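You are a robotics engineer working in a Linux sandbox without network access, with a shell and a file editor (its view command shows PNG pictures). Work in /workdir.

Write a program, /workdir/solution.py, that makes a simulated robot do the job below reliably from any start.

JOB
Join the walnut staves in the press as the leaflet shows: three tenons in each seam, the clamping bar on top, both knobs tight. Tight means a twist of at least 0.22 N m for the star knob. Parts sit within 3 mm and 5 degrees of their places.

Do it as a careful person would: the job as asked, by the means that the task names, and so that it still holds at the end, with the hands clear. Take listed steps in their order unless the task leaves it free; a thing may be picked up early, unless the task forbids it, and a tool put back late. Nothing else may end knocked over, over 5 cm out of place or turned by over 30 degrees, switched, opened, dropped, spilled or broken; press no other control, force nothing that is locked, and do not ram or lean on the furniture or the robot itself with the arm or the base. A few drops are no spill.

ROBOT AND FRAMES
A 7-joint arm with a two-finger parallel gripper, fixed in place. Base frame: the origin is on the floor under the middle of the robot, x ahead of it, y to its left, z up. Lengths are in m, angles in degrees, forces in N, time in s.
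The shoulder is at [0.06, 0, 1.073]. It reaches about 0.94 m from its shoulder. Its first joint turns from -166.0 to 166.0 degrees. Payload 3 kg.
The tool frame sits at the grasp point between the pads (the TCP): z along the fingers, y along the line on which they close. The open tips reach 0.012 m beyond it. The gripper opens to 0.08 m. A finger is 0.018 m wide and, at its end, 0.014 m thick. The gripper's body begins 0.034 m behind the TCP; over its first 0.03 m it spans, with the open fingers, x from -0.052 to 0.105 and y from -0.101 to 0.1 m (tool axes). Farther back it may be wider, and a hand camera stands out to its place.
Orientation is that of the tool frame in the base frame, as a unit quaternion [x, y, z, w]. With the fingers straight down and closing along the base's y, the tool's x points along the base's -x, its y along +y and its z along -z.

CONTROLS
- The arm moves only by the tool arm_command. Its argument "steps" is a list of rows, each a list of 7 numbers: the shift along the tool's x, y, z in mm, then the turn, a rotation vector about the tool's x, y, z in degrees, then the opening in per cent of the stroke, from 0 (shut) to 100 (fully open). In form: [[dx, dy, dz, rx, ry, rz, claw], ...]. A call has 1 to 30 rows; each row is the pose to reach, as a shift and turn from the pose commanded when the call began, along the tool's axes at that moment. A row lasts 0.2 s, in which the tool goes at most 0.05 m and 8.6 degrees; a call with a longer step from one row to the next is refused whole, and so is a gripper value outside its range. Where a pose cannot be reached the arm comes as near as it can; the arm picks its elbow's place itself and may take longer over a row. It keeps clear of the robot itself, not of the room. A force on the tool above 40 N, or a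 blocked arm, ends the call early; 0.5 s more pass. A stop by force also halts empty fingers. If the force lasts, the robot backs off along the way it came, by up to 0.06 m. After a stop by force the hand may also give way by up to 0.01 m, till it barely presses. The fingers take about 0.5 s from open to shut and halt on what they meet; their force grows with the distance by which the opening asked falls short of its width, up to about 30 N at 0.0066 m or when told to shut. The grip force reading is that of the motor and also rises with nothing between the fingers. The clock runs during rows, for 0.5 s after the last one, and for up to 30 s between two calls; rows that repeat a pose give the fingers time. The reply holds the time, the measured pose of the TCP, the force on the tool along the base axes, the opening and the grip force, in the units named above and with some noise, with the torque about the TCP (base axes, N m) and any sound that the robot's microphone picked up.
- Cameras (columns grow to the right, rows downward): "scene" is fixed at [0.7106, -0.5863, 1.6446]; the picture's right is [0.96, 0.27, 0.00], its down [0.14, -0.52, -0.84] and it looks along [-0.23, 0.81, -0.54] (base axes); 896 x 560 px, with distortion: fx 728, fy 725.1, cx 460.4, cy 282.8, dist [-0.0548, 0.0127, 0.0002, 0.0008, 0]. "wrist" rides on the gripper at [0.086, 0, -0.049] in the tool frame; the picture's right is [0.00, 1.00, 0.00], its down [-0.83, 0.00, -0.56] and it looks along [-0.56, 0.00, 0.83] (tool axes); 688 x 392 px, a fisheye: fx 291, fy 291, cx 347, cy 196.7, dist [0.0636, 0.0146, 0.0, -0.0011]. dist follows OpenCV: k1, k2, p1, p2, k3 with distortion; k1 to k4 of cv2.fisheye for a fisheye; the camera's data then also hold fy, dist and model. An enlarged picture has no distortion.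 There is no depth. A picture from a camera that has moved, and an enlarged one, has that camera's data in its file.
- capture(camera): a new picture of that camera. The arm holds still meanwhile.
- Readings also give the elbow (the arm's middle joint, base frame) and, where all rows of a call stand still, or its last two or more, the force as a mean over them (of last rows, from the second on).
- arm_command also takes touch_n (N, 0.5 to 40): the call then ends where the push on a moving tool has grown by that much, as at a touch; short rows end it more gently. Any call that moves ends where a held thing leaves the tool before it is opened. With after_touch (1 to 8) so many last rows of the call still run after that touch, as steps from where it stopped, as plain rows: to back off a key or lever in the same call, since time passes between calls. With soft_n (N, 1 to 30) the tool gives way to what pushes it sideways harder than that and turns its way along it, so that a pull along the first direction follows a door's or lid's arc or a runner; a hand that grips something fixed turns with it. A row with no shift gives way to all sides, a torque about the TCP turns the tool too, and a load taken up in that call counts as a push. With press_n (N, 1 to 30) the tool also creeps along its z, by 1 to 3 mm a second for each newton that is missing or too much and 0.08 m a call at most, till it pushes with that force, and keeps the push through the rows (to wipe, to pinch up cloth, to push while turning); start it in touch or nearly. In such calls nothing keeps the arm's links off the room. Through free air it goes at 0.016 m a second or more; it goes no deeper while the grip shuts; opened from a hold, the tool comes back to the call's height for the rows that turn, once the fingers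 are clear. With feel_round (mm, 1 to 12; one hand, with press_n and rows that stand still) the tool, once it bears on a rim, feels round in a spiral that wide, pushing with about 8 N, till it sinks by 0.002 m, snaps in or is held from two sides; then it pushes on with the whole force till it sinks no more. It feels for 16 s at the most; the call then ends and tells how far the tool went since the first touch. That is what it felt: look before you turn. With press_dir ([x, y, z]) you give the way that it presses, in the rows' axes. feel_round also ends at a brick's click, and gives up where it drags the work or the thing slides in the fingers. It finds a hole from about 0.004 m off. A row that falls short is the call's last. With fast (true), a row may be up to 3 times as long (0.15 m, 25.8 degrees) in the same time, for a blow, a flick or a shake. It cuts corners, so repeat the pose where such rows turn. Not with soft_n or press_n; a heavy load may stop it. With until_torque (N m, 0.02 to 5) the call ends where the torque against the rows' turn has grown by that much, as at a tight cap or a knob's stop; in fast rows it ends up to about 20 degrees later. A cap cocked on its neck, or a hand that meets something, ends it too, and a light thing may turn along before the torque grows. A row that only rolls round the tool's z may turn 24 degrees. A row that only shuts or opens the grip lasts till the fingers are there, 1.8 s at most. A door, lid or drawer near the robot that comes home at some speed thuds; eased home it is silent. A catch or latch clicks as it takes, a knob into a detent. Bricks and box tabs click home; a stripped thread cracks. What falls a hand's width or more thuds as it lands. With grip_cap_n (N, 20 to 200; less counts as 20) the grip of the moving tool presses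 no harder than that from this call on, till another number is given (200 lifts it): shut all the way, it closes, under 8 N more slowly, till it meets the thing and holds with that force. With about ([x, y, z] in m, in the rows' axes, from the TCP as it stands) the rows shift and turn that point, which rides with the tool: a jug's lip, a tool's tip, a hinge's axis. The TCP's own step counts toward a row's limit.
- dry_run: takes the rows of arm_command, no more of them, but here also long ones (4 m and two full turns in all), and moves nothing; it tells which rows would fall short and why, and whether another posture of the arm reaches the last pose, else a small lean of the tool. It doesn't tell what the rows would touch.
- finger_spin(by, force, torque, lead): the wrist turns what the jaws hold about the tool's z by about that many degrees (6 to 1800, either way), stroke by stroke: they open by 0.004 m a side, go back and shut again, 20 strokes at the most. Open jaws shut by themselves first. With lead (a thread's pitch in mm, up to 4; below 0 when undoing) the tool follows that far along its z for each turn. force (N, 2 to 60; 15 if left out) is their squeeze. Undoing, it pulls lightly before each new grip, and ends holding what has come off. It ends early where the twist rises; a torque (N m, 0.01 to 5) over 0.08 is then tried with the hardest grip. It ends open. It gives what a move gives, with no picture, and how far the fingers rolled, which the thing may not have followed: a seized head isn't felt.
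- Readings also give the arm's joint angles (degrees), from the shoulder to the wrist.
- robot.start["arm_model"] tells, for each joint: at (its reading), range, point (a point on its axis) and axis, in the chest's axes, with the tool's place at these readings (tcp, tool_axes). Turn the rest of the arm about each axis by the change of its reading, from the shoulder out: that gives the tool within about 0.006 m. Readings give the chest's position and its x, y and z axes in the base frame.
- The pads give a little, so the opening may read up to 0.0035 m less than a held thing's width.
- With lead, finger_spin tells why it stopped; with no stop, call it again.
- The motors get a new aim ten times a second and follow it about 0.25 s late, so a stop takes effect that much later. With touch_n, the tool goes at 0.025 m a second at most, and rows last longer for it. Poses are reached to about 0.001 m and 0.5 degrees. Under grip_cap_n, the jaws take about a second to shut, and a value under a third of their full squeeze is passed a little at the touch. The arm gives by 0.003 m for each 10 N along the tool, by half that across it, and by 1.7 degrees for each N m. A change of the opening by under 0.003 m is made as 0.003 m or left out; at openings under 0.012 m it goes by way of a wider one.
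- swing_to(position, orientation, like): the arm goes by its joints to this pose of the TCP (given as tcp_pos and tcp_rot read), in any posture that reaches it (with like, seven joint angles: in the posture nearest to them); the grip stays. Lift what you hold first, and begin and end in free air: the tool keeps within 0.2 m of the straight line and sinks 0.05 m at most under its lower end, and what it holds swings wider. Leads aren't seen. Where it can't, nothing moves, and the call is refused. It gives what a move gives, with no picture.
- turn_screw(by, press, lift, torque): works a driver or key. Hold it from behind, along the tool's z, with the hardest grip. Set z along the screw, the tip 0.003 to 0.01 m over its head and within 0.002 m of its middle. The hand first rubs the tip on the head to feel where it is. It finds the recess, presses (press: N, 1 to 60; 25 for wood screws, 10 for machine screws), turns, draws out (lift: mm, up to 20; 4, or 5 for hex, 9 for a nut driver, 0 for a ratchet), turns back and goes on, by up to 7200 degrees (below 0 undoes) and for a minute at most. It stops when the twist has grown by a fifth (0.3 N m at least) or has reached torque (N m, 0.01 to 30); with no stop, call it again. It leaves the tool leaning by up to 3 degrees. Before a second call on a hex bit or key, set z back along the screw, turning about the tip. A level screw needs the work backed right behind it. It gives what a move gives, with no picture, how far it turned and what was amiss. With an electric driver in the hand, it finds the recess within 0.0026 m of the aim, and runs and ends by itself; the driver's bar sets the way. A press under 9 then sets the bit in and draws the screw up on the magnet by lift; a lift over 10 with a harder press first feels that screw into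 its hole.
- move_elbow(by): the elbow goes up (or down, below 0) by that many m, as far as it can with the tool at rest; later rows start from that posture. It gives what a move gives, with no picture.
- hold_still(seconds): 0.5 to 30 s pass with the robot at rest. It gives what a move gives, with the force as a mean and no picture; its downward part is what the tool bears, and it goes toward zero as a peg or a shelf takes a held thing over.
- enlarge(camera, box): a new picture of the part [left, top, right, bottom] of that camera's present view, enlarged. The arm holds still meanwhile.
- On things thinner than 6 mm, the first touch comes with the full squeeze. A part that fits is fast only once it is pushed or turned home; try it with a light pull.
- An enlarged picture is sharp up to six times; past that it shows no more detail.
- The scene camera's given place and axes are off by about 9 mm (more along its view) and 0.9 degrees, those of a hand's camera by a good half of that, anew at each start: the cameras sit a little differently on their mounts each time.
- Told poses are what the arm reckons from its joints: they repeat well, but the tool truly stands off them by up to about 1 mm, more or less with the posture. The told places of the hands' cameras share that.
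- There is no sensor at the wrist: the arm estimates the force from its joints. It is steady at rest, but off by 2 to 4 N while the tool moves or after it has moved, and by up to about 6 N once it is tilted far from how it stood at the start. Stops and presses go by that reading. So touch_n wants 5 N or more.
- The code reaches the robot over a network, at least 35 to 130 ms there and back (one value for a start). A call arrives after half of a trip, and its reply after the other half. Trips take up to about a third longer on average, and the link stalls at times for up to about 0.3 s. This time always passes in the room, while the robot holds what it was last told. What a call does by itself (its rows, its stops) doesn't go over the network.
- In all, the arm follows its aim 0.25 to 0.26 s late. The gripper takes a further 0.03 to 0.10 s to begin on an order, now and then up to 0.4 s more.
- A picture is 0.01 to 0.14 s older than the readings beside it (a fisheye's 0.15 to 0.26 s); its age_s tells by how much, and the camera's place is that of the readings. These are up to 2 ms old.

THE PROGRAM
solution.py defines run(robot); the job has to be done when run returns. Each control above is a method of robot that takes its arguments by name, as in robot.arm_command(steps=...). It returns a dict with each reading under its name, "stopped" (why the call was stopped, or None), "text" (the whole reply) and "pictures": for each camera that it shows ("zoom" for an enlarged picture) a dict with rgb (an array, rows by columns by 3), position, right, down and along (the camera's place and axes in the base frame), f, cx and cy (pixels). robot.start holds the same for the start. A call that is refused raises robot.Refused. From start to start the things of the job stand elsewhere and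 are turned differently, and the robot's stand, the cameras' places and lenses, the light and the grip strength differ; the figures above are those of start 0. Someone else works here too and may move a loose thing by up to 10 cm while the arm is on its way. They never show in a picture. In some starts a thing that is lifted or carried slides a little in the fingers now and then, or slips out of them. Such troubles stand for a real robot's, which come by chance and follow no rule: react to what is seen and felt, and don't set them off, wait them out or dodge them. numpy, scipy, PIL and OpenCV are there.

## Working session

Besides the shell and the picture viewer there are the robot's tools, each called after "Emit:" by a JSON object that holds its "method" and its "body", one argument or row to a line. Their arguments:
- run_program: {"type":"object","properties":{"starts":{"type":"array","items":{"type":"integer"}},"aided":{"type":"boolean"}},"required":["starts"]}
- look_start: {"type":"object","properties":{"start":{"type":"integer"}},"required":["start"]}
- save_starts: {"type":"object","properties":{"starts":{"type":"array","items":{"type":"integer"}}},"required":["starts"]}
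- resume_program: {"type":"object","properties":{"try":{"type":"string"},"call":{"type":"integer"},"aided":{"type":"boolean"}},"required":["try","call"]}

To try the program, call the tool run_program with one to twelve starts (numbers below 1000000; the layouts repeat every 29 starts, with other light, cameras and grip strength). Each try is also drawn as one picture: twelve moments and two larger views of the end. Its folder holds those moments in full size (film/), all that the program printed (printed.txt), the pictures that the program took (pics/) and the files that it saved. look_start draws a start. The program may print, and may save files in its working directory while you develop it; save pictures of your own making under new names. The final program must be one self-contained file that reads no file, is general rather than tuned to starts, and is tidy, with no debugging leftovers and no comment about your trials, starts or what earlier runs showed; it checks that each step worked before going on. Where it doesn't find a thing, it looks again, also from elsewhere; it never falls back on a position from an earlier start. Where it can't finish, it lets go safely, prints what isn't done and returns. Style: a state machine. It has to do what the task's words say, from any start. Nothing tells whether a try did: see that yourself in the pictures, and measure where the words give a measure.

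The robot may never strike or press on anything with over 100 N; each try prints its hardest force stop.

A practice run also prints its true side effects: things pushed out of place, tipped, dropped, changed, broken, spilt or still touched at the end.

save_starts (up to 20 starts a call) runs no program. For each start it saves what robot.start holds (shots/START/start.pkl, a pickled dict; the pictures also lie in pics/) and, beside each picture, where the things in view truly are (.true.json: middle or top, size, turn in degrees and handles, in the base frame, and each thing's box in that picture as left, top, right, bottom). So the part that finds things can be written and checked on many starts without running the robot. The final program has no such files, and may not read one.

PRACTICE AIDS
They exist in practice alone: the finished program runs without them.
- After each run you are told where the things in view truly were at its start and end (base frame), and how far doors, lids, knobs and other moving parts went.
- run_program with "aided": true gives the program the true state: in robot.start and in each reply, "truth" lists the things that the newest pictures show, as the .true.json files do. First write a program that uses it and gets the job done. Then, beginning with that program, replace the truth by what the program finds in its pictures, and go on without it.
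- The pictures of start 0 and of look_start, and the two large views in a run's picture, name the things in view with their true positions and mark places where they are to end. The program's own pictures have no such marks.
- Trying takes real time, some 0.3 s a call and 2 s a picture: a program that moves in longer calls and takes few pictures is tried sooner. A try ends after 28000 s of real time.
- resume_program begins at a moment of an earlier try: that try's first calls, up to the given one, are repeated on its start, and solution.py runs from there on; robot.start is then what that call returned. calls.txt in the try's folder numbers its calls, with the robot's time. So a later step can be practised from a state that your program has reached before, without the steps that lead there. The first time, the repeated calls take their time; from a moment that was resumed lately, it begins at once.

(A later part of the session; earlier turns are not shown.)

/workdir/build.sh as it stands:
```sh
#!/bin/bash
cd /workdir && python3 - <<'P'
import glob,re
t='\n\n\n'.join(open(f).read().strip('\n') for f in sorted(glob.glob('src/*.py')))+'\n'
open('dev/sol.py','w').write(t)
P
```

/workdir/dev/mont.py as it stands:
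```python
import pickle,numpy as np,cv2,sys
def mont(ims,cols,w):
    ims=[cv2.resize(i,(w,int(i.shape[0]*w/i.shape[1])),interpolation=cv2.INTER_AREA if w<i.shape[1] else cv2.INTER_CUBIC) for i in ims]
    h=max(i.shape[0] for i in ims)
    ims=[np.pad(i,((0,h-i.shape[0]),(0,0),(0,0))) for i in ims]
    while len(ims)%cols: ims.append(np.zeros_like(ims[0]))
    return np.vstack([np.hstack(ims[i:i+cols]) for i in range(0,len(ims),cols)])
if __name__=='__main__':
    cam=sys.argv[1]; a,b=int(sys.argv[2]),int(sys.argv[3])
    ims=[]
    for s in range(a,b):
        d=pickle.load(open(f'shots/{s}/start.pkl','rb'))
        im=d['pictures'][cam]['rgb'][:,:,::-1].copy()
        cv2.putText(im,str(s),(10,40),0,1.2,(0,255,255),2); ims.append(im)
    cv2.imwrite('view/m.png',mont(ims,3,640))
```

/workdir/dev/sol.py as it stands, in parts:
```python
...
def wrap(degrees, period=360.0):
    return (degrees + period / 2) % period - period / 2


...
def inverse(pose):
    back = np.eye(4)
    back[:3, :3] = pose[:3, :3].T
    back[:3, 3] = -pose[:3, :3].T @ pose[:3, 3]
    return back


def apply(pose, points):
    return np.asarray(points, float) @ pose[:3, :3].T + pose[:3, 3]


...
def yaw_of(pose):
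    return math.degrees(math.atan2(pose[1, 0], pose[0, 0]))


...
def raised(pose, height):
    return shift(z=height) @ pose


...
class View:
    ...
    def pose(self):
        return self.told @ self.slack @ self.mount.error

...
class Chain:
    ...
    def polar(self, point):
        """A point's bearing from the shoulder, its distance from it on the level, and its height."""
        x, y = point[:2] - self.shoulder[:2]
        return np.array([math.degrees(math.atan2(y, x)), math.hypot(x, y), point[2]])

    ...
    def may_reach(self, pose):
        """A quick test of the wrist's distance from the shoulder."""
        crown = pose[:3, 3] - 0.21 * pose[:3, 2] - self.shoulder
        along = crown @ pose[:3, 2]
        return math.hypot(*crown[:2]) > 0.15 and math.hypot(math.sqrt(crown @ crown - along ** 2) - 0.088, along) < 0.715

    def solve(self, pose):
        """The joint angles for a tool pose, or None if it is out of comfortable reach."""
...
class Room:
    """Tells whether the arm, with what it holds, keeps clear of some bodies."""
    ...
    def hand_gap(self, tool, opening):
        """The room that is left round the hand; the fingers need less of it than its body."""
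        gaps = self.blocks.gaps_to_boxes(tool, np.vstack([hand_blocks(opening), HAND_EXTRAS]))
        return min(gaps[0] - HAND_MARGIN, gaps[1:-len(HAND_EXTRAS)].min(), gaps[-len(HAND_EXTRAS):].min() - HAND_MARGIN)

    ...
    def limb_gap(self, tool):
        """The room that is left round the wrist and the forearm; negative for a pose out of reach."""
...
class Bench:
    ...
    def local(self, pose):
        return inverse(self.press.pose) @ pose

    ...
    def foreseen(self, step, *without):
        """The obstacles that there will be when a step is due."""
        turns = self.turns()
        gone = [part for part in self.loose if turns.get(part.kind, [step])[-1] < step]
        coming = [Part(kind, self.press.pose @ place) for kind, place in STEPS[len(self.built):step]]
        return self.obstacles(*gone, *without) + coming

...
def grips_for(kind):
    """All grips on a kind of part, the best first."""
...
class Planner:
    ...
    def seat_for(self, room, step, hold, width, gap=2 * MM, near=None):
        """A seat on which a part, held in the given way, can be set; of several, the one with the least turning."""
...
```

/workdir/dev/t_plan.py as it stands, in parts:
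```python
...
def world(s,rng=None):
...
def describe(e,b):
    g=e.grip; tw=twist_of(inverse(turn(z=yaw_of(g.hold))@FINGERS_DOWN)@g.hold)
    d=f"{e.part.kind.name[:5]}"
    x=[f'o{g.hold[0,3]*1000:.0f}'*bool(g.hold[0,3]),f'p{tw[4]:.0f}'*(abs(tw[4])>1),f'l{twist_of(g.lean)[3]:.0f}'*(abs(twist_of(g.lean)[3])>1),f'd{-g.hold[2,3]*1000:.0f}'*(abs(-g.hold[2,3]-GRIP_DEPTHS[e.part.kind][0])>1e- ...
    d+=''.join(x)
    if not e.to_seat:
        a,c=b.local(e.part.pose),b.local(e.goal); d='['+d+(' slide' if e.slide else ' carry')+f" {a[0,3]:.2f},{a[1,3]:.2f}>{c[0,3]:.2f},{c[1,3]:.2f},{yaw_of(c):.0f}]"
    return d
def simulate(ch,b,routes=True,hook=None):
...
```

```bash
cd /workdir && sed -i "s/\*(abs(tw\[4\])>1)/*bool(abs(tw[4])>1)/; s/\*(abs(twist_of(g.lean)\[3\])>1)/*bool(abs(twist_of(g.lean)[3])>1)/; s/\*(abs(-g.hold\[2,3\]-GRIP_DEPTHS\[e.part.kind\]\[0\])>1e-6)/*bool(abs(-g.hold[2,3]-GRIP_DEPTHS[e.part.kind][0])>1e-6)/" dev/t_plan.py && ./build.sh && cat dev/dbg.py dev/rec.py && (timeout 500 python3 dev/t_plan.py $(seq 0 2 28) > /tmp/p0.txt 2>&1 & timeout 500 python3 dev/t_plan.py $(seq 1 2 28) > /tmp/p1.txt 2>&1; wait; cat /tmp/p0.txt /tmp/p1.txt | sort -n)
```

```text
import numpy as np, cv2, pickle, sys
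sys.path.insert(0,'/workdir/dev')
import sol
from sol import *
from mont import mont
np.set_printoptions(precision=3,suppress=True,linewidth=170)
def overlay(view,bodies,others=(),up=1):
    im=view.rgb[:,:,::-1].copy()
    if up!=1: im=cv2.resize(im,None,fx=up,fy=up,interpolation=cv2.INTER_CUBIC)
    for b in bodies:
        oth=[o for o in (*bodies,*others) if o is not b]
        if view.lens.model:
            pose=view.in_camera(b); i,loc=b.shape.facing(inverse(pose)[:3,3]); px=view.lens.project(apply(pose,loc)); ok=np.ones(len(px),bool)
        else:
            s=EdgeScan(view,b,oth,1.5*MM)
            if not s.count: continue
            pose=view.in_camera(b); i,loc=b.shape.facing(inverse(pose)[:3,3])
            px=view.lens.project(apply(pose,loc[np.isin(i,s.index)])); ok=s.matched(0.35*MM)
        for p,o in zip(px,ok):
            if abs(p).max()<5000: cv2.circle(im,tuple(int(v) for v in np.rint(((p+.5)*up-.5)*16)),24,(0,255,0) if o else (255,0,255),-1,cv2.LINE_AA,4)
    return im
def mm(t): t=np.array(t,float).copy(); t[:3]*=1000; return t
def ortho(view,frame,z,xr,yr,res):
    xs=np.arange(xr[0],xr[1],res)+res/2; ys=np.arange(yr[1],yr[0],-res)-res/2
    X,Y=np.meshgrid(xs,ys); P=apply(frame,np.stack([X,Y,0*X],-1)); P[...,2]=z
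    px=view.pixels(P); im=sample(view.rgb,px)[:,:,::-1].copy(); im[~view.lens.inside(px)]=0
    return im
def grid(im,xr,yr,res,step):
    for k in range(int(np.ceil(xr[0]/step)),int(xr[1]/step)+1):
        c=int((k*step-xr[0])/res); im[::4,min(c,im.shape[1]-1)]=(255,255,0); cv2.putText(im,f'{k*step*1000:.0f}',(c+1,10),0,0.35,(255,255,0))
    for k in range(int(np.ceil(yr[0]/step)),int(yr[1]/step)+1):
        c=int((yr[1]-k*step)/res); im[min(c,im.shape[0]-1),::4]=(255,255,0); cv2.putText(im,f'{k*step*1000:.0f}',(1,c-1),0,0.35,(255,255,0))
    return im
import pickle,glob,os,time,numpy as np,cv2,traceback
class Recorder:
    def __init__(s,robot):
        s._r=robot; s.Refused=robot.Refused; s.start=robot.start; s.calls=[]; s.t0=time.time(); s.tr=0
    def __getattr__(s,name):
        def f(**kw):
            t=time.time()
            try: r=getattr(s._r,name)(**kw)
            except s._r.Refused as e:
                s.calls.append((name,kw,('refused',str(e)))); raise
            s.tr+=time.time()-t
            c=dict(r); c['pictures']={k:{a:b for a,b in p.items() if a!='rgb'} for k,p in r.get('pictures',{}).items()}
            s.calls.append((name,kw,c)); return r
        return f
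    def save(s):
        pickle.dump((s.start,s.calls),open('rec.pkl','wb'))
        print(f'real {time.time()-s.t0:.0f}s, of that in calls {s.tr:.0f}s, {len(s.calls)} calls')
class End(BaseException): pass
class Replayer:
    class Refused(Exception): pass
    def __init__(s,folder,stop=None):
        s.folder=folder; s.start,s.calls=pickle.load(open(folder+'/rec.pkl','rb')); s.i=0; s.stop=stop
        s.files=[f for f in sorted(glob.glob(folder+'/pics/*.png'),key=lambda f:int(os.path.basename(f).split('_')[0])) if not os.path.basename(f).startswith('000')]
        n=sum(len(c[2]['pictures']) for c in s.calls if isinstance(c[2],dict)); s.files=s.files[len(s.files)-n:]; s.k=0
    def next(s):
        name,kw,c=s.calls[s.i]; s.i+=1
        if isinstance(c,tuple): return name,kw,c
        c=dict(c); c['pictures']={k:dict(p) for k,p in c['pictures'].items()}
        for p in c['pictures'].values(): p['rgb']=cv2.imread(s.files[s.k])[:,:,::-1].copy(); s.k+=1
        return name,kw,c
    def __getattr__(s,name):
        def f(**kw):
            if s.i>=len(s.calls) or s.i==s.stop: raise End()
            if s.calls[s.i][0]!=name: print('replay diverges at',s.i,name,'recorded',s.calls[s.i][0]); raise End()
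            _,_,c=s.next()
            if isinstance(c,tuple): raise s.Refused(c[1])
            return c
        return f
def views_of(folder):
    """all views of a recording, with fresh mounts"""
    import sol
    r=Replayer(folder); arm=sol.Arm(r); eyes=sol.Eyes(r,arm); V=[]
    while r.i<len(r.calls):
        name,kw,c=r.next()
        if isinstance(c,tuple): continue
        if 'tcp_pos' in c: arm.note(c)
        if name=='enlarge':
            v=sol.View(c['pictures']['zoom'],eyes.mount[kw['camera']],arm.pose,arm.width); v.call=r.i; V.append(v)
    return V,eyes,arm
def run_with(robot,fn):
    r=Recorder(robot)
    try: fn(r)
    except Exception: traceback.print_exc(file=__import__('sys').stdout)
    finally: r.save()
0 firsto-18 inner tenonl-3 innero-36p12 tenonl9 STUCK at tenon (20s, 661 rows)
1 [baro18 carry -0.02,-0.10>0.24,-0.14,180]^1.07 first inner innero54p12^1.04 tenonl12 last  bar knob knob (16s, 1132 rows)
2 first tenon^0.98 tenon^0.98 inner tenon^0.97 tenon^0.97 innero-54 last  baro72l13d-4 knob knob (15s, 1089 rows)
3 first innero-36 innero-54 last  barl7d2 knob STUCK at knob (9s, 920 rows)
4 [baro18p-8 carry -0.01,-0.10>0.36,-0.17,180]^1.07 firsto-18 innero-36 innero-36 last  bar knob knob (5s, 1106 rows)
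5 [bar carry -0.02,-0.09>0.12,0.16,0]^1.07 first inner tenonl3 tenonl-3 inner STUCK at tenon (12s, 595 rows)
6 [bar carry -0.02,-0.10>0.12,0.19,0]^1.07 first tenon^0.98 inner^0.99 tenon^0.97 innero54 last  baro18 knob knob (6s, 1015 rows)
7 [knob carry 0.03,0.11>0.12,-0.08,-120] first inner inner last  bar knob NOROUTE STUCK at knob (12s, 935 rows)
8 [knobp-8 carry 0.02,0.19>-0.04,-0.17,0] first inner inner last  baro18l13d-4 knob knob (9s, 1007 rows)
9 firsto72l-7 inner innero72p12d8^1.10 last  baro-36l13d-4 knob knob (10s, 971 rows)
10 firsto-18 inner innero-36 tenonl6 last  baro18l20d-4 NOROUTE knob knob (16s, 988 rows)
11 [knobp24l7d-1 carry -0.08,0.13>-0.08,-0.17,0]^1.03 [bar carry 0.00,-0.10>0.36,-0.20,0] first innero-18 innero-54l13 tenonl9 STUCK at tenon (8s, 817 rows)
12 first inner inner last  barl20d-4 knob STUCK at knob (22s, 871 rows)
13 first inner innero-36 last  barl13d-4 knob NOROUTE knob (6s, 857 rows)
14 [bar slide 0.02,-0.10>0.02,-0.14,-3] first tenon^0.98 tenon^0.98 inner tenon^0.97 tenon^0.97 inner last  bar knob knobl-13d-1 (15s, 1010 rows)
15 [knobp-8 slide 0.11,0.11>0.17,0.22,165] first tenon^0.98 tenon^0.98 inner tenon^0.97 tenon^0.97 inner^0.99 last  barl7d2 knob knobl-13d-1 (11s, 1022 rows)
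16 first inner innero-36 tenonl6 tenonl-9 STUCK at tenon (19s, 689 rows)
17 first inner innero-18^1.10 last  barl7d2 knob knob (4s, 1001 rows)
18 [bar carry -0.01,-0.10>0.16,0.16,0]^1.07 first inner innero-36 last  barp-8 knob knob NOROUTE (5s, 924 rows)
19 [baro-36p-8l-13d-4 carry 0.00,0.07>-0.00,-0.17,0]^1.09 firsto-18 inner innero-18 tenonl3 tenonl-9 last  baro-36 knob knob (8s, 1048 rows)
20 [bar slide -0.00,-0.09>-0.00,-0.13,-3] firsto-36 inner innero-18 last  bar knob knob (4s, 1064 rows)
21 first inner innero-18^1.10 tenonl-9 STUCK at tenon (18s, 655 rows)
22 first innero18d8 innero36 tenonl3 last  barl20d-4 knob knob (16s, 1017 rows)
23 [knobp24d-1 carry -0.08,0.12>-0.08,-0.17,0]^0.98 firstd8 innero72 innero18l-13 tenonl6 last  baro18l13d-4 knob knob (9s, 1120 rows)
24 first innero36^1.10 innero54l-20^0.99 last  barl13d-4 knob knobd-1 (23s, 967 rows)
25 first innerl-7 innero54^1.10 last  barl20d-4 knob knob (13s, 916 rows)
26 firsto-18 inner innerl-20^1.10 last  baro18l13d-4 knob knob (11s, 949 rows)
27 [baro18 carry 0.05,-0.09>0.32,0.10,0]^1.07 firsto-18 innerl13^1.04 innerl20 last  baro18^1.07 knob knob (8s, 963 rows)
28 [knobp24 carry -0.05,0.14>-0.04,-0.17,0] first innerl-7 STUCK at inner stave (18s, 505 rows)
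```

View /workdir/start0/pics/000_scene.png

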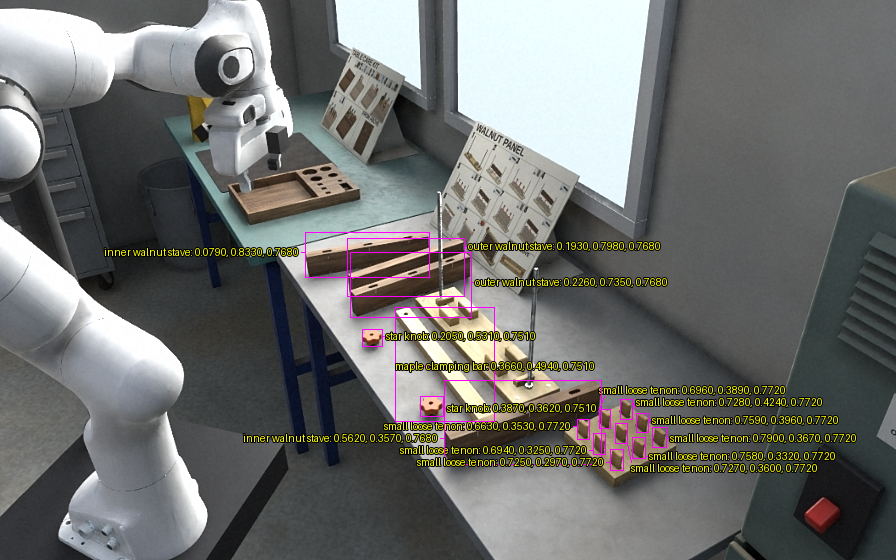

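```bash
cd /workdir && cat > dev/t_why.py <<'E'
from t_plan import *
from collections import Counter
def why(ch,b,part,step):
    pl=Planner(ch,b); obstacles=b.foreseen(step,part); room=Room(ch,obstacles); c=Counter()
    for g in grips_for(part.kind):
        if not g.firm: continue
        tool=g.on(part.pose); col=[raised(tool,h) for h in np.linspace(0,LOOK_HEIGHT[part.kind],4)]
        if not ch.may_reach(tool): c['may']+=1
        elif any(ch.solve(t) is None for t in col): c['ik']+=1
        elif min(room.hand_gap(t,g.opening) for t in col)<0.0005: c['hand']+=1
        elif min(room.limb_gap(t) for t in col)<0.0005: c['limb']+=1
        elif pl.seat_for(room,step,g.hold,g.width,near=tool) is None: c['seat']+=1
        else: c['ok']+=1
    l=b.local(part.pose); p=ch.polar(part.pose[:3,3])
    print('  ',part.kind.name,np.round(l[:2,3],3),round(yaw_of(l)),'r',round(p[1],3),'rel yaw',round(wrap(yaw_of(part.pose)-p[0],180)),dict(c))
for s in map(int,sys.argv[1:]):
    ch,b=world(s); print(s,simulate(ch,b,routes=False),'shoulder',apply(inverse(b.press.pose),ch.shoulder))
    step=len(b.built)
    if step<len(STEPS):
        for p in b.loose:
            if p.kind is STEPS[step][0]: why(ch,b,p,step)
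E
(python3 dev/t_why.py 0 5 11 16 21 > /tmp/p0.txt 2>&1 & python3 dev/t_why.py 3 7 12 28 > /tmp/p1.txt 2>&1; wait; cat /tmp/p0.txt /tmp/p1.txt)
```

```text
0 firsto-18 inner tenonl-3 innero-36p12 tenonl9 STUCK at tenon (19s, 0 rows) shoulder [ 0.152 -0.669  0.315]
   tenon [0.327 0.056] 2 r 0.745 rel yaw -74 {'limb': 82, 'seat': 52, 'ik': 4, 'may': 6}
   tenon [0.325 0.104] 2 r 0.791 rel yaw -75 {'limb': 54, 'may': 64, 'seat': 18, 'ik': 8}
5 [bar carry -0.02,-0.09>0.12,0.16,0] first inner tenonl3 tenonl-3 inner STUCK at tenon (13s, 0 rows) shoulder [ 0.011 -0.503  0.315]
   tenon [0.299 0.019] -13 r 0.596 rel yaw -74 {'limb': 114, 'seat': 30}
   tenon [0.31  0.065] -13 r 0.642 rel yaw -75 {'limb': 108, 'seat': 36}
   tenon [0.34  0.009] -13 r 0.608 rel yaw -70 {'limb': 70, 'seat': 74}
11 [knobp24l7d-1 carry -0.08,0.13>-0.08,-0.17,0] [bar carry 0.00,-0.10>0.36,-0.20,0] first innero-18 innero-54l13 tenonl9 STUCK at tenon (8s, 0 rows) shoulder [ 0.153 -0.67   0.315]
   tenon [0.312 0.08 ] -2 r 0.766 rel yaw -80 {'limb': 86, 'seat': 24, 'ik': 10, 'may': 24}
16 first inner innero-36 tenonl6 tenonl-9 STUCK at tenon (20s, 0 rows) shoulder [ 0.153 -0.569  0.315]
   tenon [0.317 0.064] 4 r 0.653 rel yaw -72 {'limb': 96, 'seat': 48}
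21 first inner innero-18 tenonl-9 STUCK at tenon (18s, 0 rows) shoulder [ 0.01  -0.553  0.315]
   tenon [ 0.308 -0.003] -13 r 0.625 rel yaw -75 {'limb': 108, 'seat': 36}
   tenon [0.318 0.044] -13 r 0.671 rel yaw -76 {'limb': 110, 'seat': 34}
3 first innero-36 innero-54 last  barl7d2 knob STUCK at knob (11s, 0 rows) shoulder [ 0.153 -0.62   0.315]
   knob [-0.175  0.092] 129 r 0.785 rel yaw 14 {'hand': 287, 'limb': 17, 'may': 300, 'ik': 68}
7 [knob carry 0.03,0.11>0.12,-0.08,-120] first inner inner last  bar knob STUCK at knob (14s, 0 rows) shoulder [ 0.053 -0.57   0.315]
   knob [-0.142  0.09 ] 35 r 0.689 rel yaw -71 {'hand': 566, 'ik': 88, 'limb': 14, 'may': 4}
12 first inner inner last  barl20d-4 knob STUCK at knob (23s, 0 rows) shoulder [ 0.21  -0.553  0.315]
   knob [-0.165  0.092] -62 r 0.746 rel yaw -2 {'hand': 449, 'ik': 88, 'limb': 21, 'may': 114}
28 [knobp24 carry -0.05,0.14>-0.04,-0.17,0] first innerl-7 STUCK at inner stave (19s, 0 rows) shoulder [ 0.102 -0.671  0.315]
   inner stave [0.359 0.185] 16 r 0.894 rel yaw -57 {'may': 2514, 'ik': 16, 'limb': 18}
```

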